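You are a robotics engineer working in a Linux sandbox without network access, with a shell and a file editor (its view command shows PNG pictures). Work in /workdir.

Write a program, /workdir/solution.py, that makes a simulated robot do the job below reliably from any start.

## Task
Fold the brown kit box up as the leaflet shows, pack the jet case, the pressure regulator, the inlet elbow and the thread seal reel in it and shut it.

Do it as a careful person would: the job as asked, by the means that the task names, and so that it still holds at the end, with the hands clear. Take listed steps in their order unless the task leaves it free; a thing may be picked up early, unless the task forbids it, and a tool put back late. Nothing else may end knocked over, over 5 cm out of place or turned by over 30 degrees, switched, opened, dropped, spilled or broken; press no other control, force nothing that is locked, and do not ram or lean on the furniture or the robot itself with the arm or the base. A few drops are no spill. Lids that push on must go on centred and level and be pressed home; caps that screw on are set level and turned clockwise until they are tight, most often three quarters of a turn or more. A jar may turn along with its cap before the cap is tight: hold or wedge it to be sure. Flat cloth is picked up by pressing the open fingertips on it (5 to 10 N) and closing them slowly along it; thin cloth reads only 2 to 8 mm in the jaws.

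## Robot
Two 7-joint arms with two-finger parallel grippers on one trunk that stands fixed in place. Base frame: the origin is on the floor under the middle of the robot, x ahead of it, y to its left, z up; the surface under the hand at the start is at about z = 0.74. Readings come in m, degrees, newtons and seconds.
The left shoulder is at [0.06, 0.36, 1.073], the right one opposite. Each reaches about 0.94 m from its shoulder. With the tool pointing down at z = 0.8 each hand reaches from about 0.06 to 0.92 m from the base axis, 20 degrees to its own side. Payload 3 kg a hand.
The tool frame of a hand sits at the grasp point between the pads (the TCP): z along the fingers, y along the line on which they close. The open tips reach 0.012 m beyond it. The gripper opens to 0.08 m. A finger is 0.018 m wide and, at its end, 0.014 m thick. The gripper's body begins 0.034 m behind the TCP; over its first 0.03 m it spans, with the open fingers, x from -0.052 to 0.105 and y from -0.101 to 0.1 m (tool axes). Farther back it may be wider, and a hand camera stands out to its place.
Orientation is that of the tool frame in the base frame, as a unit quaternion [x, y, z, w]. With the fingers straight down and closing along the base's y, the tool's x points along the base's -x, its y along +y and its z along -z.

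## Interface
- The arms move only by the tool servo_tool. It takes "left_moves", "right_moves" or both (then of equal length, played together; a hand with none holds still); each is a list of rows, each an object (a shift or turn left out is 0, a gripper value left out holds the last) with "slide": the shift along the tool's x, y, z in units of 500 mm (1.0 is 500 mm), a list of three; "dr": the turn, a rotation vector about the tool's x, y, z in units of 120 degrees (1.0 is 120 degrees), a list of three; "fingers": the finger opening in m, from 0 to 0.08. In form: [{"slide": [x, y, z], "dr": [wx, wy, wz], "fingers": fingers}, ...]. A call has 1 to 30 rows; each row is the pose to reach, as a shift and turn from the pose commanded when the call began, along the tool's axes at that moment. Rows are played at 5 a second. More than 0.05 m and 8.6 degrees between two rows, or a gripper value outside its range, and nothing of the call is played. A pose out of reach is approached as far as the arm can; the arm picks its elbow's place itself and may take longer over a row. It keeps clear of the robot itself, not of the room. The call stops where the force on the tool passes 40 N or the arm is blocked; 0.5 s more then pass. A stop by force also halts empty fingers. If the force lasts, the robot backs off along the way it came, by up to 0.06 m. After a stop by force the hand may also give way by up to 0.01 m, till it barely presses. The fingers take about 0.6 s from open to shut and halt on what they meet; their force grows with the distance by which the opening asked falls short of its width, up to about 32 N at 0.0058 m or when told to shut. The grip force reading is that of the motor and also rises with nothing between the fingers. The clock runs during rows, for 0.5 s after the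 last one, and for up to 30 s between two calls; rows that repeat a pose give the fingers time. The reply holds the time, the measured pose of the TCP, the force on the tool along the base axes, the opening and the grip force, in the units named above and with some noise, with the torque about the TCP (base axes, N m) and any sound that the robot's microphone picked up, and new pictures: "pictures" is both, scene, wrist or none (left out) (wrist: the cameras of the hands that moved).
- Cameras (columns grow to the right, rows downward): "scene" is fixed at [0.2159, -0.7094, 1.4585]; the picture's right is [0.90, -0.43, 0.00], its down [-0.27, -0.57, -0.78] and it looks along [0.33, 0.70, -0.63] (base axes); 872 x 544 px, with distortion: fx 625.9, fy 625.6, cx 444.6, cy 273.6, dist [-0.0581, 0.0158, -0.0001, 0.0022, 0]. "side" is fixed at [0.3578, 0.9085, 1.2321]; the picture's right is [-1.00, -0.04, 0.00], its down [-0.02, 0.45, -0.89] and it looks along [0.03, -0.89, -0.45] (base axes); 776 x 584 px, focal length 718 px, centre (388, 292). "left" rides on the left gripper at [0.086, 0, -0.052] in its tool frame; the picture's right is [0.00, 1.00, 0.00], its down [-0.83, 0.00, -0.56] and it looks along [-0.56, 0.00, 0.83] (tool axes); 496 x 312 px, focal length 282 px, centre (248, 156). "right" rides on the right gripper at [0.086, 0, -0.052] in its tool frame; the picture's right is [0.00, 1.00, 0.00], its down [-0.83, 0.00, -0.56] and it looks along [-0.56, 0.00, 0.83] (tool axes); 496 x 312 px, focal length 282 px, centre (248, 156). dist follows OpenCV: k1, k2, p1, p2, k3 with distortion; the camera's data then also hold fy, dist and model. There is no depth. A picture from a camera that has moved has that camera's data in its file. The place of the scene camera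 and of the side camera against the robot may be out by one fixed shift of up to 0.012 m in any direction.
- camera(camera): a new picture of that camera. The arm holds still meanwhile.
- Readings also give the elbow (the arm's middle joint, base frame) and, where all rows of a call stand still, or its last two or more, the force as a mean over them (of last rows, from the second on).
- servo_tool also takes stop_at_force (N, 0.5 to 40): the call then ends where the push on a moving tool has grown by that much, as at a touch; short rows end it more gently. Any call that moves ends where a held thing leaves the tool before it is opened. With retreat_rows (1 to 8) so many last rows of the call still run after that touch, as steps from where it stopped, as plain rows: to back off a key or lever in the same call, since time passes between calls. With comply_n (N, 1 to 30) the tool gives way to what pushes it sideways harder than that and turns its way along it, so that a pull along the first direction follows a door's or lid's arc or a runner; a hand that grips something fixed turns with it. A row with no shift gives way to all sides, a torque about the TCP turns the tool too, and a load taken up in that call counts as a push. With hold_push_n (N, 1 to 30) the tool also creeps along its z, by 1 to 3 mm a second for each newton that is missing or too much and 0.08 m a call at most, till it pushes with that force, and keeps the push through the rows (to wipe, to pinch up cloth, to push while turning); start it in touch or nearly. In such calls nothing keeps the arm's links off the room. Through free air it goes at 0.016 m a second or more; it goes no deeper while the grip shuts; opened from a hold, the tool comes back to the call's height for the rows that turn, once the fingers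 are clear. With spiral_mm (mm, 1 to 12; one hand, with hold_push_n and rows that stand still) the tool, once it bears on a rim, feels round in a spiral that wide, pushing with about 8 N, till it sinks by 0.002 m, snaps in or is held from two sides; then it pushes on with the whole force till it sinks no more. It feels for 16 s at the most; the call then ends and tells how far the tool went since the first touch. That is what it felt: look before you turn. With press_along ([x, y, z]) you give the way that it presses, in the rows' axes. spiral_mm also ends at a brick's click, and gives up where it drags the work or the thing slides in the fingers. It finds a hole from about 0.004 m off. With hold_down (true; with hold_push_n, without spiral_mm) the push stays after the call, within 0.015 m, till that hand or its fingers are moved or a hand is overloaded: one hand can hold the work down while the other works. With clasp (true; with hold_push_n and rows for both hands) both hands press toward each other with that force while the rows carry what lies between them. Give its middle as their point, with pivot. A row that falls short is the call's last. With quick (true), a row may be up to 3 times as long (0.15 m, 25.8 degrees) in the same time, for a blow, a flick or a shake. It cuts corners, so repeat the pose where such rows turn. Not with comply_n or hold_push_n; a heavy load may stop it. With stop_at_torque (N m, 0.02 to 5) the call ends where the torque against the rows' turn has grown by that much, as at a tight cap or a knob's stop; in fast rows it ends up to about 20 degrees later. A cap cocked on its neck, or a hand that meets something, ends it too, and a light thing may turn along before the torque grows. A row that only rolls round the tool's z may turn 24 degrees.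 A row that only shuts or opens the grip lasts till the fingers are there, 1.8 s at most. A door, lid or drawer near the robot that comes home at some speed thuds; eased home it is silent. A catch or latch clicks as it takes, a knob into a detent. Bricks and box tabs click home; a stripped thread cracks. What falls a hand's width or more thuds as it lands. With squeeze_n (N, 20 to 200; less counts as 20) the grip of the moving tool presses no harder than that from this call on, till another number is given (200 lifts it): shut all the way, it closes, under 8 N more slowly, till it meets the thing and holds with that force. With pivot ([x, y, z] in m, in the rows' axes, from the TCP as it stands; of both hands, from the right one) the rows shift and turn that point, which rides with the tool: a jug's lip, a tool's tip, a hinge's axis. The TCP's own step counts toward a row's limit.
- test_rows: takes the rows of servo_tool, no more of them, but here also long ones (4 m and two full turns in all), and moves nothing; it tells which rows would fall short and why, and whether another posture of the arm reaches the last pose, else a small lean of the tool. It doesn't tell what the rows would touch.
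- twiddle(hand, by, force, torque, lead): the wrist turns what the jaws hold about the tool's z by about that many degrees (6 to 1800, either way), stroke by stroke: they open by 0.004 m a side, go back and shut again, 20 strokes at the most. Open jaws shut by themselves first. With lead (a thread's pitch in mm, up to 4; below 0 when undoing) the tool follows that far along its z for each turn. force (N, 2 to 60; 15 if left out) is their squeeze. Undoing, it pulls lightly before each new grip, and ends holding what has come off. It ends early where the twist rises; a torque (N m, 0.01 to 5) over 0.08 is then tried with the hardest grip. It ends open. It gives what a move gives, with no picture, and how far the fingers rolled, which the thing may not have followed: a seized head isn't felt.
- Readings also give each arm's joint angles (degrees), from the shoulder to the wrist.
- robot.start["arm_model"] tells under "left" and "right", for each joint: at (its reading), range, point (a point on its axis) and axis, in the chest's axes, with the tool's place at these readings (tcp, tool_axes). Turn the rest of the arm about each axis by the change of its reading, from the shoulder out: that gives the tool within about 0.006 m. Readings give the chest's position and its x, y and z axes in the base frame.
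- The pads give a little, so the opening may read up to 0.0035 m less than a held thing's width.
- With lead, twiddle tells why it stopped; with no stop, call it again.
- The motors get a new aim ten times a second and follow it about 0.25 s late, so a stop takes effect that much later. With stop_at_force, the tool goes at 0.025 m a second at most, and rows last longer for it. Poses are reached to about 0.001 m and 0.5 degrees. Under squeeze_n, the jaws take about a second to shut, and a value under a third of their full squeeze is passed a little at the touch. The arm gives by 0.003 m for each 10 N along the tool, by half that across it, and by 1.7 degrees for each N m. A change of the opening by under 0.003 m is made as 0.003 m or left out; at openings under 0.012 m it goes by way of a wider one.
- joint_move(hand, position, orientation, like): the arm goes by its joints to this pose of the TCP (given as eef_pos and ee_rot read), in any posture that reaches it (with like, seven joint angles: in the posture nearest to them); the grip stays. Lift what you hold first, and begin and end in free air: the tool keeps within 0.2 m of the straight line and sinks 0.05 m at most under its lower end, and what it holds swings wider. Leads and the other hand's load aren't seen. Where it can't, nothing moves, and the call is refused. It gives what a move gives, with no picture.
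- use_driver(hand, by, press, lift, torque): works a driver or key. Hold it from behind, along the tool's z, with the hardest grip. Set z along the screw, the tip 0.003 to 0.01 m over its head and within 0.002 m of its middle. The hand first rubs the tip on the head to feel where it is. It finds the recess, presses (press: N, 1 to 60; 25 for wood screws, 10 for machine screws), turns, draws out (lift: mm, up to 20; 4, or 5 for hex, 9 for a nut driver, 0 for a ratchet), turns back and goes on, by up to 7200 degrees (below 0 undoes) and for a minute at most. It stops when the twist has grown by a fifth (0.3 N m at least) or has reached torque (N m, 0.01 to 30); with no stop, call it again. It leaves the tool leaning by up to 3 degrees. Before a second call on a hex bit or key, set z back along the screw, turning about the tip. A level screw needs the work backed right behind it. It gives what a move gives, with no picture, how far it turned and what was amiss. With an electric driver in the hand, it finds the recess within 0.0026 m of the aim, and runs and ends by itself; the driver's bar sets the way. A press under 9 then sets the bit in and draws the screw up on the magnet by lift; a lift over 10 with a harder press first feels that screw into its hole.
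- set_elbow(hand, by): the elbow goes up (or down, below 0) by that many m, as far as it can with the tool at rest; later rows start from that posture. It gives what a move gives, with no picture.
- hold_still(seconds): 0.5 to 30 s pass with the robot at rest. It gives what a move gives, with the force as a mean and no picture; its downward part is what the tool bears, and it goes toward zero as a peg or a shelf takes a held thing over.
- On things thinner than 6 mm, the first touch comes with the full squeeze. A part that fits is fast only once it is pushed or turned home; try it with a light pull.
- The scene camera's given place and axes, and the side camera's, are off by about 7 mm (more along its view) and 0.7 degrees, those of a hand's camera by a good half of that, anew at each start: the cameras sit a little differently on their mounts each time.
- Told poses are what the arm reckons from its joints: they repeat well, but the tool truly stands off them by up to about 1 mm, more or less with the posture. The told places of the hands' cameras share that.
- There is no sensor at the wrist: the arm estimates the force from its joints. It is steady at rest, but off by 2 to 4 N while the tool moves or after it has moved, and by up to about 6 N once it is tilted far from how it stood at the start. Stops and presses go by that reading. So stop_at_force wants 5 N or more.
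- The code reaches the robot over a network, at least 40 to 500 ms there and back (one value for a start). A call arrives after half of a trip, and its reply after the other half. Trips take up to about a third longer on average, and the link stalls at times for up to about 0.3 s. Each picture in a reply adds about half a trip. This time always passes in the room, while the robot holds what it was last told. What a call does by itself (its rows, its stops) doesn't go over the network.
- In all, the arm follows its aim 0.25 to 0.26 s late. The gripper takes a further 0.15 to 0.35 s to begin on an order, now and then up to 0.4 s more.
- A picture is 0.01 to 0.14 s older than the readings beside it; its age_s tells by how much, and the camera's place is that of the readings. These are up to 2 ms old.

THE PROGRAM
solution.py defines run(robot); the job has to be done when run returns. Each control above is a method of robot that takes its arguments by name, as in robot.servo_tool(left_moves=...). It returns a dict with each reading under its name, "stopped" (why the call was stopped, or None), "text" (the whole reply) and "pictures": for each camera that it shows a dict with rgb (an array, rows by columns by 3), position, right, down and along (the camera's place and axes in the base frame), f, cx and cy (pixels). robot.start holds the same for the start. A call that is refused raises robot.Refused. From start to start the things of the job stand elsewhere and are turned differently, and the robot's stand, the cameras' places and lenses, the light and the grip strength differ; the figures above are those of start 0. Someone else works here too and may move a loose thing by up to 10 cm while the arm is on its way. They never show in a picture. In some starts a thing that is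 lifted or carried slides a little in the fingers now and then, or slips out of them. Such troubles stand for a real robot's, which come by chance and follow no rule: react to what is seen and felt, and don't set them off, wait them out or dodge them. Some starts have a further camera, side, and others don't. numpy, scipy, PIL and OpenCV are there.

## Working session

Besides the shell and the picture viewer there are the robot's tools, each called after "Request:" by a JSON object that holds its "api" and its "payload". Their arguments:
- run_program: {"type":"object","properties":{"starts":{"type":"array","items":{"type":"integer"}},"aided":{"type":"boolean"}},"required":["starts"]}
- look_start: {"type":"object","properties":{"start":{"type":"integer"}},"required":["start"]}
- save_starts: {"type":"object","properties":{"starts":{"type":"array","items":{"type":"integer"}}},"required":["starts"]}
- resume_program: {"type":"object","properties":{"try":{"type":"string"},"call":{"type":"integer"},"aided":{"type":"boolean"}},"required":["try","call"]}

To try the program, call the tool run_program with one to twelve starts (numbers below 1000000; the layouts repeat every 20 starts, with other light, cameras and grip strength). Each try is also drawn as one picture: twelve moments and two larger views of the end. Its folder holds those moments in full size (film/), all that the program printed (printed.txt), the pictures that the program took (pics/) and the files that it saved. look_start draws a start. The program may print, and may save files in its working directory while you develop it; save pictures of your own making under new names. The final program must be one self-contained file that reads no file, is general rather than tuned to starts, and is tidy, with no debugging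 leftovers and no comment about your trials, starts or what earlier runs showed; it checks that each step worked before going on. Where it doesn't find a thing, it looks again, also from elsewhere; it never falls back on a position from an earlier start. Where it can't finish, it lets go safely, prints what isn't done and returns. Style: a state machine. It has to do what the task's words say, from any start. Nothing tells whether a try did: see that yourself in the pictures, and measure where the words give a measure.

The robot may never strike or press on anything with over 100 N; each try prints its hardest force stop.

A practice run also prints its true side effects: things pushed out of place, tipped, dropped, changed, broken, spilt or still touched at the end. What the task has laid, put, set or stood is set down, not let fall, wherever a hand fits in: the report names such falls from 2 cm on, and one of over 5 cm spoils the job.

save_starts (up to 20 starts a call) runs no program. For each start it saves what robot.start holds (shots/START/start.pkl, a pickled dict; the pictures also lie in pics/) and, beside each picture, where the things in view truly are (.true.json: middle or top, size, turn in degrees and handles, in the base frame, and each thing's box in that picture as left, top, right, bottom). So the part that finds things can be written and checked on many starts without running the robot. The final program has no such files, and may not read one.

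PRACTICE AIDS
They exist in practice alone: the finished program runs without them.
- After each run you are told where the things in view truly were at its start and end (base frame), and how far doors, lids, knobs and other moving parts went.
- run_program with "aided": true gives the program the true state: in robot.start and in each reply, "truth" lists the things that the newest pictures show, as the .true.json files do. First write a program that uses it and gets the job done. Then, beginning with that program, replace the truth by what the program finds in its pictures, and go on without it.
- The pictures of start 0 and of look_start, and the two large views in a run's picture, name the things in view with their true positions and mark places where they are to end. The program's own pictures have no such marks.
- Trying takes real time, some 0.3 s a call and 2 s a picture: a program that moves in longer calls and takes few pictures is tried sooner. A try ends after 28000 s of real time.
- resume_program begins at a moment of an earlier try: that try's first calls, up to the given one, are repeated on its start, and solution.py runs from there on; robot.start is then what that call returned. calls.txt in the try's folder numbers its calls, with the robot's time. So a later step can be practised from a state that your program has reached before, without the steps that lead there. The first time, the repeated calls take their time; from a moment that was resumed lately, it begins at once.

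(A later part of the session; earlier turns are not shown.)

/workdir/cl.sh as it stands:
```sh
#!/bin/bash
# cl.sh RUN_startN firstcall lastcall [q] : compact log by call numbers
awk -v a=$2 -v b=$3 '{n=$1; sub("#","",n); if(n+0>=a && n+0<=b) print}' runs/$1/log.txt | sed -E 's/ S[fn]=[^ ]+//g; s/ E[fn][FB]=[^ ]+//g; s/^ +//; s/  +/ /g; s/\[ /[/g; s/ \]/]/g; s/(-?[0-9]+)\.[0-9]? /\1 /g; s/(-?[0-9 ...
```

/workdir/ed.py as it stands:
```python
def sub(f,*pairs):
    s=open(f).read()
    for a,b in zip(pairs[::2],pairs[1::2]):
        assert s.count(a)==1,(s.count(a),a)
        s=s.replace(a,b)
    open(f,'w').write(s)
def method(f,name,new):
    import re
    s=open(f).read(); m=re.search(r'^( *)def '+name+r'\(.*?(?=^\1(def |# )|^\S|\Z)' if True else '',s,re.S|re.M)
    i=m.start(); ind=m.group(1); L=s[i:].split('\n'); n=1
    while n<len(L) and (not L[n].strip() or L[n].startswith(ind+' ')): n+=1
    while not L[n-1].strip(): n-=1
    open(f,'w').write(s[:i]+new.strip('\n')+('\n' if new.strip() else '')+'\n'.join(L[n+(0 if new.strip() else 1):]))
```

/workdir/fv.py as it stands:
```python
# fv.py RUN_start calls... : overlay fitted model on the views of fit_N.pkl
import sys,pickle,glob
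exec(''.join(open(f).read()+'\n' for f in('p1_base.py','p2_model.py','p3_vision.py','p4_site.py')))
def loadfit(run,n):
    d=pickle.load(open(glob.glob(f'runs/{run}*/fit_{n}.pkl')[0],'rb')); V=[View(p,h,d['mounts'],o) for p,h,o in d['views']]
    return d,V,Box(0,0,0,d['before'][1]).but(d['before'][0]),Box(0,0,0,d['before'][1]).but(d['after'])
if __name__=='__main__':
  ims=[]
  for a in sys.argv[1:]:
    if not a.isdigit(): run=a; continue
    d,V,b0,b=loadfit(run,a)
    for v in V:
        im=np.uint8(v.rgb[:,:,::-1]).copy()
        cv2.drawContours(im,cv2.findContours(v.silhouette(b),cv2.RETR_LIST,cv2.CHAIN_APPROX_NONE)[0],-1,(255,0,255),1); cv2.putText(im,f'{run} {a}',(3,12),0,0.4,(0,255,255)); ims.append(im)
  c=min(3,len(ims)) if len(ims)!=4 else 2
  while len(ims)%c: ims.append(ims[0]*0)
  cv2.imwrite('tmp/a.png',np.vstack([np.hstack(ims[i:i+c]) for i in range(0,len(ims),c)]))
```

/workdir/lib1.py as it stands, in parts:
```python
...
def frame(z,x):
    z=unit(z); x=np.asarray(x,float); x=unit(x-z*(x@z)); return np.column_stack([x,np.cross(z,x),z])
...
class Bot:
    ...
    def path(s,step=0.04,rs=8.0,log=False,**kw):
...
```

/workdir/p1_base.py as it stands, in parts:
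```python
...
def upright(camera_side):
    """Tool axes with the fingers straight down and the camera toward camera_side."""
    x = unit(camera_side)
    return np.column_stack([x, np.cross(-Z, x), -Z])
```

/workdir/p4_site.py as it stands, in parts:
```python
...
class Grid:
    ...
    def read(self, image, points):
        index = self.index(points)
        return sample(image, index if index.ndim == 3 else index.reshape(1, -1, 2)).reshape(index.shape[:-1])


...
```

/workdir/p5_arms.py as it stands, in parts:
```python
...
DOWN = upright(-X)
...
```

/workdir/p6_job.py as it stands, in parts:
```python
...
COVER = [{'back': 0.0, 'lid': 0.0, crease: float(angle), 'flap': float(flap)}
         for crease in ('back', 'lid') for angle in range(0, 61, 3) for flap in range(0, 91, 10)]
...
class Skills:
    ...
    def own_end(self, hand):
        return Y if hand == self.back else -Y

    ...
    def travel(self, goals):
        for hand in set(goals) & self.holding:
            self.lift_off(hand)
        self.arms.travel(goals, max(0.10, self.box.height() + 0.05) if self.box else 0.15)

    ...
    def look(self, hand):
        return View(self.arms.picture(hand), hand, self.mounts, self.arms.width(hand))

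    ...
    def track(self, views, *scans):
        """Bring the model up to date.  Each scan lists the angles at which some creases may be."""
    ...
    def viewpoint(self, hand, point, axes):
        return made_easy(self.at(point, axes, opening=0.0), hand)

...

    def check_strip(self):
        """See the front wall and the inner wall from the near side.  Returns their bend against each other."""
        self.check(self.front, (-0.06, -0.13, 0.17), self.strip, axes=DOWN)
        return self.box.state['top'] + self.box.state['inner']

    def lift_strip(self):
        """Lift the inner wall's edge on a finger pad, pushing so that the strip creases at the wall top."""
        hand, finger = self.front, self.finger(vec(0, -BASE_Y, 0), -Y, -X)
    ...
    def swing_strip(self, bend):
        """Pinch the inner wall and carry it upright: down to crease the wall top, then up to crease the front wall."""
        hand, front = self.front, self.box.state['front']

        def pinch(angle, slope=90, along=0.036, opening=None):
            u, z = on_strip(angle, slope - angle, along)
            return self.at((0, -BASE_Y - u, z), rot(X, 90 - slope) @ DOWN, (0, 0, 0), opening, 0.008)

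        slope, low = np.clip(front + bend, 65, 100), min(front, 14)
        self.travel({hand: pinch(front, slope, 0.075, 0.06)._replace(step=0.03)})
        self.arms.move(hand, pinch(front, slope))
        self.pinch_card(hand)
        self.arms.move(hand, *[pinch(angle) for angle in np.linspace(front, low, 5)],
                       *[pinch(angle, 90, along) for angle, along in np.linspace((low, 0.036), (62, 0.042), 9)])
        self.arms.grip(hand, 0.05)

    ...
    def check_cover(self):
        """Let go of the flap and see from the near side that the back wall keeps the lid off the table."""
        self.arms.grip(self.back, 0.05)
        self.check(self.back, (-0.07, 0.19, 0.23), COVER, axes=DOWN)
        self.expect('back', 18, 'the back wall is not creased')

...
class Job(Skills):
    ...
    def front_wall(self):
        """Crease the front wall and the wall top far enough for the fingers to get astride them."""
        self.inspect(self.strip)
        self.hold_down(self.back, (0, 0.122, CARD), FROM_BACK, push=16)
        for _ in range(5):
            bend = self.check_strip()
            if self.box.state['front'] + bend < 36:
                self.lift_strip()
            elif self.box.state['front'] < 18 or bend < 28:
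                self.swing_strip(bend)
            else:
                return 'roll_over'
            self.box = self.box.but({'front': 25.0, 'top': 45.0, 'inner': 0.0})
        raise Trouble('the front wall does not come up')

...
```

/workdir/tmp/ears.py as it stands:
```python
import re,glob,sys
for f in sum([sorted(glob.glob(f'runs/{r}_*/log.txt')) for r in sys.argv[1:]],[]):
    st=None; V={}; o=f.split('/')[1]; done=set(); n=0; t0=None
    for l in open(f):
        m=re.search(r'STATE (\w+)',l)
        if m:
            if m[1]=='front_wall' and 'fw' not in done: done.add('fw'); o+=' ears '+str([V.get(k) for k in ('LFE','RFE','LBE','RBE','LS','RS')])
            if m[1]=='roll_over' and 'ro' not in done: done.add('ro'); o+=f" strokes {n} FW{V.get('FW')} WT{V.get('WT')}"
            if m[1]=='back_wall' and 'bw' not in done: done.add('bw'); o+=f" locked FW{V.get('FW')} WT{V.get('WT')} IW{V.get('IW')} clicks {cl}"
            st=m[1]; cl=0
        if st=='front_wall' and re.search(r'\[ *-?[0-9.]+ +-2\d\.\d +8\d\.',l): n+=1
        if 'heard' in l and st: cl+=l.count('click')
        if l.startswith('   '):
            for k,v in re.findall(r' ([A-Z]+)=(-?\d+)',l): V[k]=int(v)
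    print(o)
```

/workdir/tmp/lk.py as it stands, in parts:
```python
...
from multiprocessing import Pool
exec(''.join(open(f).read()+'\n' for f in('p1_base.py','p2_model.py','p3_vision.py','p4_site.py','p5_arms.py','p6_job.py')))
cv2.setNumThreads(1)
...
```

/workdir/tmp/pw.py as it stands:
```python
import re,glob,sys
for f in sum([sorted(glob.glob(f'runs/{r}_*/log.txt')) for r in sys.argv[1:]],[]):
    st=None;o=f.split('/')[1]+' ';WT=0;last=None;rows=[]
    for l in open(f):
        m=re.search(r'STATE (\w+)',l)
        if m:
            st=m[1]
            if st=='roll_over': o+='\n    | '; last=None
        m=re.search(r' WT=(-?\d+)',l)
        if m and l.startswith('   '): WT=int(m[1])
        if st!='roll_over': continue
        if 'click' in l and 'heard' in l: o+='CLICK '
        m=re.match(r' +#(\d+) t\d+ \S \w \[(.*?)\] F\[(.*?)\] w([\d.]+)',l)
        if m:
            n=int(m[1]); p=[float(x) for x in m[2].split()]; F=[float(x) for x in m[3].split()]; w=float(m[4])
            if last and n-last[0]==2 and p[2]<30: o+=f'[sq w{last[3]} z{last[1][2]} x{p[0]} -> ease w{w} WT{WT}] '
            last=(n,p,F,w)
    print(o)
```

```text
truly, at the start (base frame, m): brown kit box middle [0.538, 0.105, 0.741], turned 156.0 degrees; jet case middle [0.443, -0.28, 0.75], turned -94.0 degrees; brown kit box inside top [0.537, 0.104, 0.742], turned 156.0 degrees; pressure regulator middle [0.643, -0.352, 0.751], turned -113.0 degrees; inlet elbow middle [0.555, 0.383, 0.75], turned 9.0 degrees; thread seal reel middle [0.405, 0.411, 0.749], turned 77.0 degrees; brown kit box left lid wing middle [0.557, -0.128, 0.741], turned to 0.0 degrees (shut 90.0, open 0.0); brown kit box left back ear middle [0.607, -0.038, 0.741], turned to 0.0 degrees (shut 90.0, open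 0.0); leaflet middle [0.815, -0.048, 0.873], turned -97.0 degrees; brown kit box lid middle [0.456, -0.08, 0.741], turned to 0.0 degrees (shut 90.0, open 0.0); brown kit box back wall middle [0.496, 0.01, 0.741], turned to -0.0 degrees (shut 90.0, open 0.0); brown kit box left side middle [0.649, 0.056, 0.741], turned to 0.0 degrees (shut 90.0, open 0.0); brown kit box lid flap middle [0.418, -0.167, 0.741], turned to 0.0 degrees (shut 90.0, open 0.0); brown kit box inner wall middle [0.602, 0.251, 0.741], turned to -0.0 degrees (shut 90.0, open 0.0); brown kit box wall top middle [0.591, 0.225, 0.741], turned to -0.0 degrees (shut 90.0, open 0.0); brown kit box right front ear middle [0.469, 0.25, 0.741], turned to -0.0 degrees (shut 90.0, open 0.0)
truly, at the end (base frame, m): brown kit box middle [0.48, 0.057, 0.741], turned -179.0 degrees; jet case middle [0.434, 0.08, 0.752], turned -178.0 degrees; brown kit box inside top [0.48, 0.055, 0.742], turned -179.0 degrees; pressure regulator middle [0.524, 0.077, 0.753], turned -178.0 degrees; inlet elbow middle [0.441, 0.02, 0.753], turned 1.0 degrees; thread seal reel middle [0.517, 0.022, 0.751], turned 19.0 degrees; brown kit box wall top middle [0.479, 0.132, 0.792], turned to 90.0 degrees (shut 90.0, open 0.0); brown kit box front wall middle [0.479, 0.135, 0.767], turned to 89.4 degrees (shut 90.0, open 0.0); brown kit box inner wall middle [0.479, 0.129, 0.767], turned to 89.2 degrees (shut 90.0, open 0.0); brown kit box lid flap middle [0.479, 0.125, 0.771], turned to 87.4 degrees (shut 90.0, open 0.0); brown kit box left front ear middle [0.546, 0.133, 0.766], turned to 89.6 degrees (shut 90.0, open 0.0); brown kit box right front ear middle [0.412, 0.131, 0.767], turned to 89.6 degrees (shut 90.0, open 0.0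); brown kit box lid middle [0.48, 0.05, 0.792], turned to 92.4 degrees (shut 90.0, open 0.0)
truly, parts that move: brown kit box left lid wing turns from 90 (shut) to 0 (open) degrees: 0 at the start, 0 to 170.8 on the way, 97.9 at the end; brown kit box left back ear turns from 90 (shut) to 0 (open) degrees: 0 at the start, -64.7 to 155.9 on the way, 89.5 at the end; brown kit box lid turns from 90 (shut) to 0 (open) degrees: 0 at the start, -3.8 to 92.4 on the way, 92.4 at the end; brown kit box back wall turns from 90 (shut) to 0 (open) degrees: -0 at the start, -1.8 to 90.5 on the way, 87.6 at the end; brown kit box left side turns from 90 (shut) to 0 (open) degrees: 0 at the start, 0 to 161.3 on the way, 90.3 at the end; brown kit box lid flap turns from 90 (shut) to 0 (open) degrees: 0 at the start, -0.2 to 107.4 on the way, 87.4 at the end; brown kit box inner wall turns from 90 (shut) to 0 (open) degrees: -0 at the start, -0 to 108.9 on the way, 89.2 at the end; brown kit box wall top turns from 90 (shut) to 0 (open) degrees: -0 at the start, -0 to 97.8 on the way, 90 at the end
The box is folded, packed and shut.

start 43: the program ran to its end; ended at 997 s after 544 calls; force stops 0; side effects: none; picture: runs/085_start43/film.png
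truly, at the start (base frame, m): brown kit box middle [0.452, -0.16, 0.741], turned -12.0 degrees; jet case middle [0.412, -0.441, 0.75], turned -152.0 degrees; brown kit box inside top [0.452, -0.159, 0.742], turned -12.0 degrees; pressure regulator middle [0.648, -0.521, 0.751], turned -42.0 degrees; inlet elbow middle [0.393, 0.168, 0.75], turned 80.0 degrees; thread seal reel middle [0.458, 0.314, 0.749], turned 142.0 degrees; brown kit box right front ear middle [0.549, -0.287, 0.741], turned to -0.0 degrees (shut 90.0, open 0.0); brown kit box inner wall middle [0.419, -0.316, 0.741], turned to -0.0 degrees (shut 90.0, open 0.0); brown kit box wall top middle [0.424, -0.289, 0.741], turned to -0.0 degrees (shut 90.0, open 0.0); brown kit box front wall middle [0.43, -0.261, 0.741], turned to -0.0 degrees (shut 90.0, open 0.0); brown kit box right side middle [0.571, -0.185, 0.741], turned to 0.0 degrees (shut 90.0, open 0.0); brown kit box lid flap middle [0.513, 0.131, 0.741], turned to 0.0 degrees (shut 90.0, open 0.0); brown kit box right lid wing middle [0.604, 0.018, 0.741], turned to 0.0 degrees (shut 90.0, open 0.0); leaflet middle [0.754, -0.083, 0.873], turned -87.0 degrees; brown kit box lid middle [0.494, 0.038, 0.741], turned to 0.0 degrees (shut 90.0, open 0.0); brown kit box left front ear middle [0.311, -0.237, 0.741], turned to -0.0 degrees (shut 90.0, open 0.0)
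truly, at the end (base frame, m): brown kit box middle [0.439, -0.061, 0.741], turned 2.0 degrees; jet case middle [0.396, -0.082, 0.752], turned -179.0 degrees; brown kit box inside top [0.439, -0.059, 0.742], turned 2.0 degrees; pressure regulator middle [0.483, -0.08, 0.753], turned 1.0 degrees; inlet elbow middle [0.399, -0.029, 0.753], turned 0.0 degrees; thread seal reel middle [0.475, -0.024, 0.751], turned 110.0 degrees; brown kit box wall top middle [0.441, -0.136, 0.792], turned to 90.6 degrees (shut 90.0, open 0.0); brown kit box front wall middle [0.441, -0.139, 0.767], turned to 89.4 degrees (shut 90.0, open 0.0); brown kit box lid flap middle [0.441, -0.129, 0.774], turned to 88.3 degrees (shut 90.0, open 0.0); brown kit box right front ear middle [0.508, -0.134, 0.766], turned to 89.6 degrees (shut 90.0, open 0.0); brown kit box inner wall middle [0.441, -0.133, 0.767], turned to 88.6 degrees (shut 90.0, open 0.0); brown kit box left front ear middle [0.374, -0.138, 0.767], turned to 89.6 degrees (shut 90.0, open 0.0); brown kit box lid middle [0.439, -0.054, 0.793], turned to 91.3 degrees (shut 90.0, open 0.0)
truly, parts that move: brown kit box right front ear turns from 90 (shut) to 0 (open) degrees: -0 at the start, -55.6 to 155.8 on the way, 89.6 at the end; brown kit box inner wall turns from 90 (shut) to 0 (open) degrees: -0 at the start, -0.7 to 108.9 on the way, 88.6 at the end; brown kit box wall top turns from 90 (shut) to 0 (open) degrees: -0 at the start, -0 to 97.9 on the way, 90.6 at the end; brown kit box front wall turns from 90 (shut) to 0 (open) degrees: -0 at the start, -0.2 to 90.5 on the way, 89.4 at the end; brown kit box right side turns from 90 (shut) to 0 (open) degrees: 0 at the start, 0 to 158.7 on the way, 89.9 at the end; brown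 kit box lid flap turns from 90 (shut) to 0 (open) degrees: 0 at the start, -0.2 to 107.6 on the way, 88.3 at the end; brown kit box right lid wing turns from 90 (shut) to 0 (open) degrees: 0 at the start, 0 to 170.3 on the way, 96.3 at the end; brown kit box lid turns from 90 (shut) to 0 (open) degrees: 0 at the start, -4.5 to 91.3 on the way, 91.3 at the end
packing: stopped in row 11 (right hand): the held thing left the tool; the commanded pose is now the measured one
packing: the thread seal reel is not between the fingers
The box is folded, packed and shut.

start 51: the program ran to its end; ended at 974 s after 502 calls; force stops 0; side effects: none; picture: runs/085_start51/film.png
truly, at the start (base frame, m): brown kit box middle [0.464, -0.205, 0.741], turned 12.0 degrees; jet case middle [0.557, -0.441, 0.75], turned -37.0 degrees; brown kit box inside top [0.464, -0.204, 0.742], turned 12.0 degrees; pressure regulator middle [0.636, -0.524, 0.751], turned -25.0 degrees; inlet elbow middle [0.367, 0.133, 0.75], turned 15.0 degrees; thread seal reel middle [0.689, -0.032, 0.749], turned -25.0 degrees; brown kit box left front ear middle [0.368, -0.333, 0.741], turned to -0.0 degrees (shut 90.0, open 0.0); brown kit box right lid wing middle [0.53, 0.019, 0.741], turned to 0.0 degrees (shut 90.0, open 0.0); brown kit box lid middle [0.422, -0.007, 0.741], turned to 0.0 degrees (shut 90.0, open 0.0); brown kit box lid flap middle [0.402, 0.085, 0.741], turned to 0.0 degrees (shut 90.0, open 0.0); brown kit box inner wall middle [0.498, -0.361, 0.741], turned to -0.0 degrees (shut 90.0, open 0.0); brown kit box wall top middle [0.492, -0.334, 0.741], turned to -0.0 degrees (shut 90.0, open 0.0); brown kit box front wall middle [0.486, -0.307, 0.741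], turned to -0.0 degrees (shut 90.0, open 0.0); brown kit box left side middle [0.345, -0.231, 0.741], turned to 0.0 degrees (shut 90.0, open 0.0); brown kit box right back ear middle [0.561, -0.079, 0.741], turned to 0.0 degrees (shut 90.0, open 0.0); brown kit box back wall middle [0.443, -0.104, 0.741], turned to -0.0 degrees (shut 90.0, open 0.0)
truly, at the end (base frame, m): brown kit box middle [0.535, -0.058, 0.741], turned 1.0 degrees; jet case middle [0.49, -0.08, 0.752], turned 0.0 degrees; brown kit box inside top [0.535, -0.057, 0.742], turned 1.0 degrees; pressure regulator middle [0.579, -0.078, 0.753], turned 1.0 degrees; inlet elbow middle [0.495, -0.022, 0.753], turned 1.0 degrees; thread seal reel middle [0.571, -0.022, 0.751], turned -23.0 degrees; brown kit box wall top middle [0.536, -0.134, 0.792], turned to 88.7 degrees (shut 90.0, open 0.0); brown kit box left front ear middle [0.469, -0.135, 0.767], turned to 89.6 degrees (shut 90.0, open 0.0); brown kit box front wall middle [0.536, -0.137, 0.767], turned to 89.4 degrees (shut 90.0, open 0.0); brown kit box lid flap middle [0.536, -0.126, 0.774], turned to 88.3 degrees (shut 90.0, open 0.0); brown kit box inner wall middle [0.536, -0.13, 0.767], turned to 90.4 degrees (shut 90.0, open 0.0); brown kit box right front ear middle [0.603, -0.133, 0.767], turned to 89.6 degrees (shut 90.0, open 0.0); brown kit box lid middle [0.534, -0.052, 0.793], turned to 91.3 degrees (shut 90.0, open 0.0)
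truly, parts that move: brown kit box left front ear turns from 90 (shut) to 0 (open) degrees: -0 at the start, -73.9 to 156.1 on the way, 89.6 at the end; brown kit box right lid wing turns from 90 (shut) to 0 (open) degrees: 0 at the start, 0 to 172 on the way, 98.2 at the end; brown kit box lid turns from 90 (shut) to 0 (open) degrees: 0 at the start, -4.1 to 91.3 on the way, 91.3 at the end; brown kit box lid flap turns from 90 (shut) to 0 (open) degrees: 0 at the start, -0.2 to 104.6 on the way, 88.3 at the end; brown kit box inner wall turns from 90 (shut) to 0 (open) degrees: -0 at the start, -0 to 105.9 on the way, 90.4 at the end; brown kit box wall top turns from 90 (shut) to 0 (open) degrees: -0 at the start, -0 to 98.2 on the way, 88.7 at the end; brown kit box front wall turns from 90 (shut) to 0 (open) degrees: -0 at the start, -0.2 to 90.5 on the way, 89.4 at the end; brown kit box left side turns from 90 (shut) to 0 (open) degrees: 0 at the start, 0 to 163.4 on the way, 89.2 at the end
The box is folded, packed and shut.
```

```bash
cd /workdir; grep -c FORCED runs/085_*/log.txt | tr '\n' ' '; echo; for s in 56 28; do echo == $s; n=$(grep "STATE front_wall" runs/085_start$s/log.txt | head -1 | sed 's/#\([0-9]*\).*/\1/'); W=130 N=42 ./cl.sh 085_start$s $((n+3)) $((n+42)); done
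```

```text
runs/085_start21/log.txt:1 runs/085_start22/log.txt:0 runs/085_start24/log.txt:0 runs/085_start25/log.txt:1 runs/085_start28/log.txt:1 runs/085_start30/log.txt:1 runs/085_start34/log.txt:0 runs/085_start40/log.txt:1 runs/085_start43/log.txt:1 runs/085_start51/log.txt:0 runs/085_start55/log.txt:0 runs/085_start56/log.txt:0 
== 56
#186 fit n285 sh0.000 (0.493,-0.060,1.5) err(-0.4,-0.6,0.5) tilt0 front=3/1 top=-2/1 inner=-2/-0
#187 s l [-4 163 119] F[-0 0 -1] w80
#188 s l [0 122 44] F[-0 -0 -0] w80
#189 s l [0 122 17] F[-4 -0 16] w80
#190 s r [-60 -130 182] F[2 -0 0] w0
#191 fit n145 sh0.002 (0.491,-0.061,1.1) err(-1.7,-0.6,0.1) tilt0 front=-3 top=29
#192 s r [-0 -147 45] F[2 -0 0] w80
#193 s r [-0 -142 32] F[2 -1 0] w80
#194 s r [-0 -134 32] F[2 -0 -0] w80
#195 s r [-0 -131 31] F[2 -1 0] w80
#196 s r [-0 -128 32] F[2 -0 -0] w80
#197 s r [-0 -125 32] F[2 -1 0] w80
#198 s r [-0 -21 84] F[1 -0 -0] w80
#200 s r [-0 -118 119] F[1 0 -0] w80
#201 s r [-60 -130 182] F[0 0 -1] w0
#202 fit n152 sh0.002 (0.492,-0.061,1.0) err(-1.3,-1.0,0.0) tilt0 front=-2 top=29
#203 s r [0 -146 47] F[0 -0 -0] w79
#204 s r [-0 -146 45] F[0 0 -0] w79
#205 s r [-0 -142 32] F[0 -0 1] w79
#206 s r [-0 -134 32] F[0 -0 1] w79
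#207 s r [-0 -131 32] F[0 -0 0] w79
#208 s r [-0 -128 32] F[1 -0 0] w79
#209 s r [-0 -125 31] F[1 0 0] w79
#210 s r [-0 -21 82] F[0 -0 0] w79
#212 s r [-0 -118 118] F[1 1 -0] w79
#213 s r [-59 -129 181] F[0 0 0] w0
#214 fit n146 sh0.002 (0.492,-0.061,1.1) err(-2.4,-0.8,0.1) tilt0 front=-2 top=30
#215 s r [0 -145 45] F[1 0 0] w80
#216 s r [0 -142 32] F[1 -0 0] w80
#217 s r [-0 -134 32] F[1 -0 0] w80
#218 s r [-0 -131 32] F[1 0 0] w80
#219 s r [-0 -128 32] F[0 0 -0] w80
#220 s r [-0 -125 32] F[0 0 0] w80
#221 s r [0 -21 82] F[-0 -1 -0] w80
#223 s r [0 -118 118] F[-0 1 -2] w80
#224 s r [-60 -129 181] F[1 0 0] w0
#225 fit n144 sh0.002 (0.492,-0.061,1.1) err(-2.0,-0.7,0.1) tilt0 front=-2 top=30
== 28
#177 fit n259 sh0.000 (0.540,-0.059,0.7) err(-0.2,-0.2,-0.3) tilt0 front=2/0
#178 s l [-4 163 120] F[-0 0 1] w79
#179 s l [0 123 45] F[0 -1 0] w79
#180 s l [-0 122 17] F[-4 -0 13] w79
#181 s l [-0 122 17] F[-5 0 15] w79
#182 s r [-60 -130 182] F[3 -1 0] w0
#183 fit n173 sh0.002 (0.539,-0.060,0.8) err(-1.4,-1.0,-0.2) tilt0 front=3 top=-2 inner=-2
#184 s r [0 -152 26] F[2 -2 -1] w79
#185 s r [-0 -149 13] F[1 -3 3] w79
#186 s r [-0 -142 13] F[1 -5 4] w79
#187 s r [-0 -141 13] F[3 -9 2] w79
#188 s r [-0 -141 13] F[1 -11 4] w79
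#188 FORCED straight
#189 s r [-0 -28 84] F[2 -3 2] w79 IW=7 WT=28 FW=88
#191 s r [0 -119 119] F[2 -2 0] w79 IW=3 WT=17 FW=44
#192 s r [-60 -130 182] F[3 -1 -0] w0
#193 fit n141 sh0.000 (0.539,-0.060,0.8) err(-1.7,-1.8,-0.2) tilt0 front=48 top=15/17 inner=-0/3
#194 s r [0 -143 106] F[2 -1 -0] w60
#195 s r [0 -127 70] F[3 -2 -1] w60
#196 s r [-0 -127 71] F[4 -1 -1] w2
#197 s r [-0 -102 86] F[1 -2 -1] w2 B[0.541, -0.058, 0.744]1 WT=27 FW=58
#198 s r [-0 -102 86] F[3 -2 -1] w49 B[0.541, -0.058, 0.741]1 FW=46
#199 s r [-60 -130 181] F[2 -0 0] w0
#200 fit n153 sh0.000 (0.540,-0.060,1.0) err(-1.5,-2.0,-0.0) tilt0 front=43 top=28/27 inner=-2/3
#201 s r [0 -142 104] F[2 -2 -0] w60 FW=40
#202 s r [0 -129 68] F[3 -3 0] w60
#203 s r [-0 -128 67] F[3 -2 0] w2
#204 s r [-0 -102 87] F[2 -1 1] w2 B[0.541, -0.058, 0.744]1 FW=57
#205 s r [0 -102 86] F[2 -0 0] w49 B[0.541, -0.058, 0.741]1 FW=45
#206 s r [-59 -130 181] F[3 -0 0] w0
#207 fit n150 sh0.000 (0.540,-0.060,0.9) err(-1.5,-2.2,-0.1) tilt0 front=43 top=28/28 inner=-2/3
#208 s r [-0 -142 104] F[3 -1 -2] w60 FW=40
#209 t r [0 -142 104] F[4 -1 -2] w60
#209 txt ['right hand out of reach, approached as far as the arm can: row 1']
#210 s r [0 -128 67] F[3 -2 0] w60
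#211 s r [0 -128 68] F[4 -2 0] w2
#212 s r [0 -102 86] F[2 -1 -0] w2 B[0.541, -0.058, 0.744]1 FW=57
#213 s r [0 -102 86] F[2 -1 -0] w50 B[0.541, -0.058, 0.741]1 FW=44
#214 s r [-59 -130 181] F[2 -1 -0] w0
#215 s r [-59 -130 181] F[2 -1 -0] w0
#216 j r [-59 -130 182] F[2 -2 0] w0
```

```bash
cd /workdir && python3 tmp/ears.py 085 | cut -c1-12,45-; python3 tmp/pw.py 085 | tr -d '\n' | sed 's/085_/\n/g' | sed -E 's/\[sq[^]]*\]/./g' | cut -c1-100; echo; for s in 21 25 30 40 43; do echo == $s; awk '/STATE front_wall/{f=1} /STATE roll_over/{exit} f' runs/085_start$s/log.txt | grep -E "fit" | sed -E 's/ S[fn]=[^ ]+//g; s/ E[fn][FB]=[^ ]+//g; s/.*err/err/' | tr '\n' ';' | cut -c1-600; echo; done; python3 fv.py 085_start56 186 191 085_start28 183 193 200
```

```text
085_start21 rokes 2 FW25 WT40 locked FW90 WT89 IW92 clicks 2
085_start22 rokes 1 FW24 WT41 locked FW89 WT89 IW92 clicks 2
085_start24 rokes 1 FW23 WT43 locked FW90 WT89 IW90 clicks 2
085_start25 rokes 6 FW25 WT39 locked FW90 WT89 IW89 clicks 2
085_start28 rokes 1 FW45 WT28 locked FW90 WT89 IW91 clicks 2
085_start30 rokes 1 FW24 WT41 locked FW90 WT89 IW90 clicks 2
085_start34 rokes 1 FW23 WT44 locked FW89 WT89 IW91 clicks 2
085_start40 rokes 2 FW22 WT44 locked FW90 WT89 IW89 clicks 2
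085_start43 rokes 2 FW33 WT39 locked FW90 WT89 IW90 clicks 2
085_start51 rokes 1 FW24 WT42 locked FW89 WT88 IW92 clicks 2
085_start55 rokes 2 FW24 WT43 locked FW89 WT89 IW89 clicks 2
085_start56 rokes 14 FW26 WT40 locked FW89 WT89 IW90 clicks 2

start21     | . CLICK . 
start22     | . CLICK . 
start24     | . CLICK . 
start25     | . CLICK . 
start28     | . CLICK . 
start30     | . CLICK . 
start34     | . CLICK . 
start40     | . . . CLICK . 
start43     | . CLICK . 
start51     | . . . CLICK . 
start55     | . CLICK . 
start56     | . CLICK . 

== 21
err(-0.8,-0.0,-0.0) tilt0 front=3/0 top=-2/1 inner=-2/-0;err(-1.1,-0.6,-0.4) tilt0 front=-3 top=30;err(-0.7,-0.3,-0.3) tilt0 front=3 top=-2 inner=-2;err(-0.8,-0.3,-0.2) tilt0 front=27 top=43 inner=-2/3;

== 25
err(-1.2,-0.7,0.0) tilt0 front=3/0 top=-2/1 inner=-2/-0;err(-2.1,-2.1,-0.1) tilt0 front=-2 top=30;err(-2.0,-1.6,-0.2) tilt0 front=-2 top=29;err(-2.0,-1.7,-0.2) tilt0 front=-2 top=30;err(-1.8,-2.1,-0.2) tilt0 front=-2 top=30;err(-1.9,-2.0,-0.2) tilt0 front=-2 top=30;err(0.5,-0.4,-0.1) tilt0 front=2/0 top=-2/1 inner=-2/-0;err(-0.8,-0.5,0.0) tilt0 front=3/0 top=-2/1 inner=-2/-0;err(-1.6,-1.1,-0.2) tilt0 front=3;err(-1.7,-2.1,-0.1) tilt0 front=28 top=42 inner=-3/3;

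== 30
err(0.0,0.1,-0.3) tilt0 front=2/0;err(-0.6,-0.6,-0.6) tilt0 front=3;err(-0.1,-1.1,-0.4) tilt0 front=28 top=43 inner=-3/3;

== 40
err(-0.8,-0.8,0.6) tilt0 front=2/0;err(-1.8,0.3,0.7) tilt0 front=3 top=-2 inner=-2;err(-1.5,-0.6,0.8) tilt0 front=3;err(-1.6,0.6,0.8) tilt0 front=26 top=44 inner=-2/2;

== 43
err(-1.6,-0.7,0.3) tilt0 front=2/0;err(-2.3,-1.4,0.1) tilt0 front=3 top=-2 inner=-2;err(-1.9,-1.1,0.2) tilt0 front=3 top=-2 inner=-2;err(-2.2,-2.6,0.3) tilt0 front=14 top=42 inner=-3/1;err(-1.7,-1.5,0.3) tilt0 front=26 top=42 inner=-3/3;
```

View /workdir/tmp/a.png

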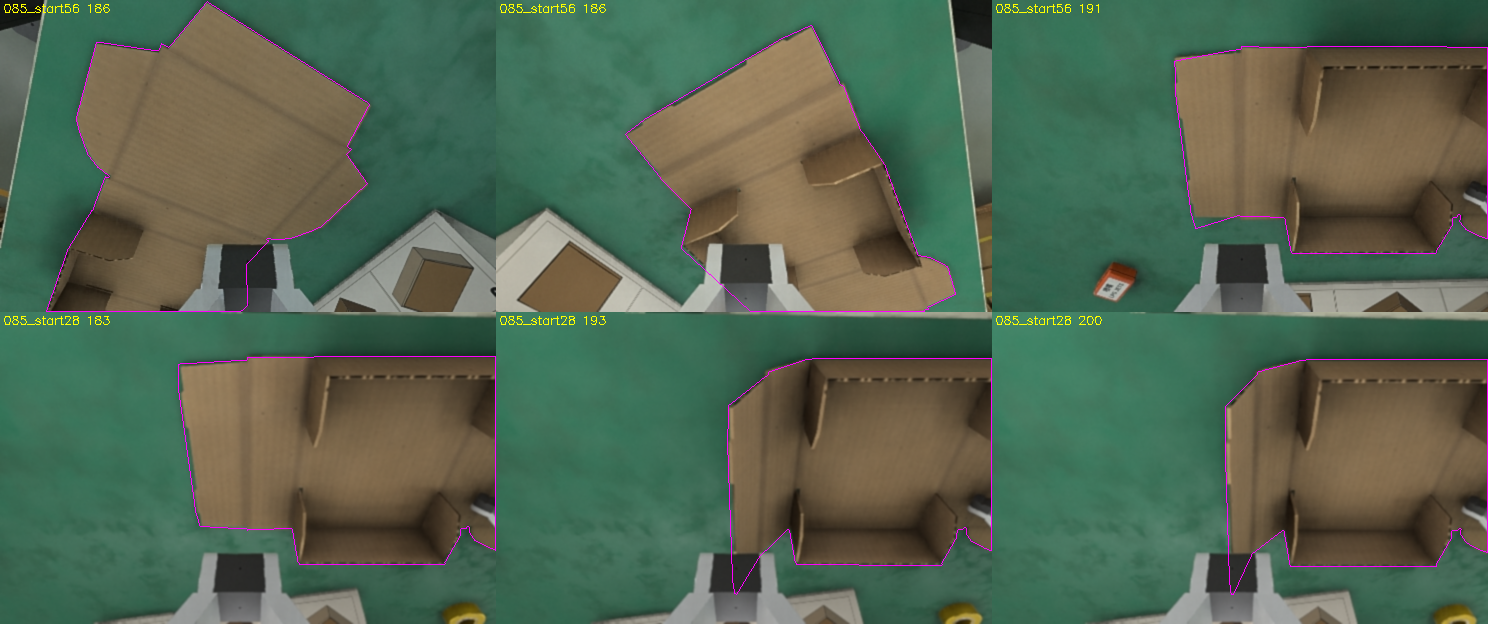

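```bash
cd /workdir && cat > tmp/e.py <<'EOF'
from ed import *
f='p6_job.py'
method(f,'check','''
    def look_from(self, hand, point, axes):
        self.travel({hand: self.viewpoint(hand, point, axes)})
        return self.look(hand)

    def check(self, hand, point, *scans):
        """Look at some creases with one hand, from over a point of the box frame."""
        view = self.look_from(hand, point, upright(self.own_end(hand)))
        self.track([view], *scans)
        return view
''')
method(f,'check_strip','''
    def check_strip(self):
        """See the front wall and the inner wall from two sides.  Returns their bend against each other."""
        self.track([self.look_from(self.front, (0, -0.2, 0.17), upright(-Y)),
                    self.look_from(self.front, (-0.07, -0.17, 0.17), DOWN)], self.strip)
        return self.box.state['top'] + self.box.state['inner']
''')
sub(f,"self.check(self.back, (-0.07, 0.19, 0.23), COVER, axes=DOWN)","self.track([self.look_from(self.back, (-0.07, 0.19, 0.23), DOWN)], COVER)",
"*[pinch(angle) for angle in np.linspace(front, low, 5)],","*[pinch(angle) for angle in np.linspace(front, low, 5)], pinch(low, 102),",
"or bend < 28:","or bend < 24:")
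EOF
python3 -c "import sys; sys.path.insert(0,'.'); exec(open('tmp/e.py').read())"; for s in 24 25; do echo == $s; n=$(grep "STATE shut" runs/085_start$s/log.txt | head -1 | sed 's/#\([0-9]*\).*/\1/'); W=150 N=90 ./cl.sh 085_start$s $((n-3)) 900 | grep -vE "w0$" | head -48; done
```

```text
== 24
#485 s l [49 245 131] F[1 1 -1] w2 LF=68
#486 s l [49 245 131] F[-0 -0 -4] w49 LF=56
#488 fit n235 sh0.000 (0.515,-0.051,0.6) err(-1.1,2.2,-0.4) tilt0 front=88/89 top=88/90 inner=91/90 back=32 flap=57/56 Wf=95 Wn=97/96
#488 STATE shut
#489 s l [-0 349 89] F[-0 -0 -1] w69
#490 s l [0 349 91] F[0 -0 -2] w69
#491 s l [-0 44 106] F[2 2 -1] w69 L=42 BW=90
#492 s r [-0 -80 74] F[0 -0 0] w80
#493 s r [0 -138 89] F[-0 -0 0] w80
#494 s l [-0 30 88] F[0 1 -1] w69 L=64
#495 s r [0 -76 69] F[-0 -2 -1] w80 L=61 LF=101
#496 s l [0 30 88] F[-0 1 -1] w69 B[0.517, -0.056, 0.741]1 L=65 LF=106
#496 s r [-0 -77 68] F[0 -2 0] w80
#496 txt ['stopped in row 6 (left hand): the force on the tool passed its limit at 40 N
#496 TROUBLE shut stopped in row 6 (left hand): the force on the tool passed its limit at 40 N
#497 s l [1 30 88] F[-1 1 -0] w79
#498 s l [-30 471 298] F[-1 -1 -2] w79 B[0.517, -0.05, 0.741]1 LF=66
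#499 s r [-0 -77 68] F[0 -1 2] w80
#500 s r [-38 -369 299] F[1 -0 0] w80 LF=60 L=33
#507 fit n555 sh0.010 (0.514,-0.051,0.4) err(-2.9,-1.1,-0.6) tilt0 front=85/89 top=88/90 inner=91/90 back=57 lid=1/33 flap=79/60 Wf=90/96 Wn=95/96
#507 STATE shut
#510 fit n446 sh0.000 (0.516,-0.051,0.4) err(-0.8,-0.9,-0.6) tilt0 front=85/89 top=88/90 inner=91/90 back=39 lid=38/33 flap=49/60 Wf=90/96 Wn=95/96
#511 s r [-0 -66 109] F[-0 -2 -0] w79
#512 s r [-0 -75 68] F[-3 -0 13] w79
#513 s r [-0 -75 67] F[-6 -0 21] w79
#514 s l [-0 197 58] F[0 -0 -3] w0 BW=43
#515 s l [-0 44 105] F[-0 1 -3] w69 L=46 BW=90
#516 s r [0 -76 73] F[-0 -0 -0] w79 LF=52
#517 s r [-0 -137 88] F[0 -0 0] w79 L=48
#518 s l [-0 30 88] F[1 1 -1] w69 L=68
#519 s r [0 -75 69] F[0 -3 -1] w79 L=64 LF=99
#520 s l [-1 26 74] F[1 2 0] w69 L=86 LF=92 BW=87
#520 s r [0 -81 69] F[-0 0 0] w79
#521 s r [-0 -212 127] F[1 -0 0] w79
#522 s l [-0 19 67] F[-1 1 -0] w69 L=92 LF=88
#523 s l [-0 19 86] F[0 -0 -2] w69
#523 STATE verify
#527 fit n266 sh0.000 (0.517,-0.051,0.4) err(-0.9,-0.8,-0.6) tilt0 front=86/89 top=88/90 inner=91/89 back=87 lid=92/92 flap=88/88 Wf=92/96 Wn=92/95
#529 END
== 25
#541 s l [49 245 131] F[1 0 0] w2 LF=68
#542 s l [49 246 130] F[-0 -0 0] w49 LF=55
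#544 fit n245 sh0.000 (0.494,-0.057,0.6) err(-1.4,0.9,-0.4) tilt0 front=89/89 top=88/91 inner=91/88 back=31 flap=56/55 Wf=96 Wn=99/97
#544 STATE shut
#545 s l [-0 349 90] F[-2 -0 1] w70 WT=91
#546 s l [-0 45 105] F[-0 1 2] w70 L=43 BW=90
#547 s r [0 -76 68] F[0 0 -0] w80
#547 txt ['stopped in row 3 (right hand): the force on the tool passed its limit at 40 N
#547 TROUBLE shut stopped in row 3 (right hand): the force on the tool passed its limit at 40 N
#548 s l [0 45 106] F[0 1 3] w79
#549 s l [-8 477 300] F[-0 -0 -0] w80 BW=42
#550 s r [0 -76 68] F[0 1 0] w80
#551 s r [-17 -363 300] F[2 0 -0] w80 L=19
#557 fit n647 sh0.000 (0.493,-0.060,0.6) err(-1.7,-1.1,-0.4) tilt0 front=87/90 top=88/91 inner=91/88 back=50 lid=7/19 flap=67/54 Wf=97/95 Wn=99/97
#557 STATE shut
#560 fit n541 sh0.000 (0.493,-0.060,0.5) err(-1.6,-0.8,-0.5) tilt0 front=90/90 top=88/91 inner=91/88 back=40 lid=21/19 flap=50/54 Wf=97/95 Wn=98/97
#561 s r [0 -66 110] F[0 -0 1] w80
#562 s r [0 -75 67] F[-3 -0 13] w80
#563 s r [0 -75 67] F[-5 -0 19] w80
#564 s l [2 199 147] F[-1 1 5] w2 B[0.497, -0.078, 0.741]1 LF=80 L=45
#564 txt ['stopped in row 15 (left hand): the force on the tool passed its limit at 40 N
#564 TROUBLE shut stopped in row 15 (left hand): the force on the tool passed its limit at 40 N
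#565 s l [1 199 147] F[-1 -0 3] w79 LF=91 L=35
#566 s l [-7 479 300] F[-1 0 0] w79 BW=13
#567 s r [1 -75 67] F[0 0 -0] w80
#568 s r [1 -75 82] F[-0 -0 0] w80
#569 s r [-18 -360 300] F[0 1 0] w80 LF=55 L=23
#577 fit n757 sh0.000 (0.496,-0.080,1.1) err(-1.0,-1.7,0.1) tilt0 front=87/90 top=88/92 inner=91/87 back=17 lid=18/23 flap=50/55 Wf=95/95 Wn=98/97
#577 STATE shut
#581 fit n450 sh0.000 (0.495,-0.079,1.0) err(-2.4,-1.3,-0.0) tilt0 front=90/90 top=89/92 inner=91/87 back=17 lid=17/23 flap=54/55 Wf=97/95 Wn=99/97
#581 STATE raise_lid
#584 fit n437 sh0.000 (0.494,-0.079,1.0) err(-2.6,-1.4,-0.0) tilt0 front=91/90 top=89/92 inner=91/87 back=4 lid=34/23 flap=46/55 Wf=95/95 Wn=96/97
#585 s r [-1 -66 109] F[-0 0 -0] w80
#586 s r [0 -66 110] F[-0 -0 -0] w80
#587 s r [0 -75 67] F[-2 -1 12] w79
#588 s r [0 -75 67] F[-4 -1 20] w79
#589 s l [-5 239 197] F[-0 0 1] w79
#590 s l [-0 224 186] F[-0 -0 -0] w79
#591 s l [0 309 17] F[-2 -0 17] w79 LF=-0 L=-0
#592 s l [0 309 16] F[-4 -0 31] w79
#593 s r [0 -75 73] F[0 -0 0] w80
#594 s r [-5 62 101] F[0 -0 -0] w80 BW=0
#595 s r [-8 153 45] F[-0 0 0] w80
#596 s r [-8 154 17] F[-3 0 13] w79
#597 s r [-8 154 17] F[-4 -0 20] w79
#598 s r [-8 154 17] F[-5 -0 23] w79
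#599 s l [0 309 22] F[-2 0 1] w79 LF=8
#600 s l [-1 348 125] F[-0 0 1] w0 LF=15
```

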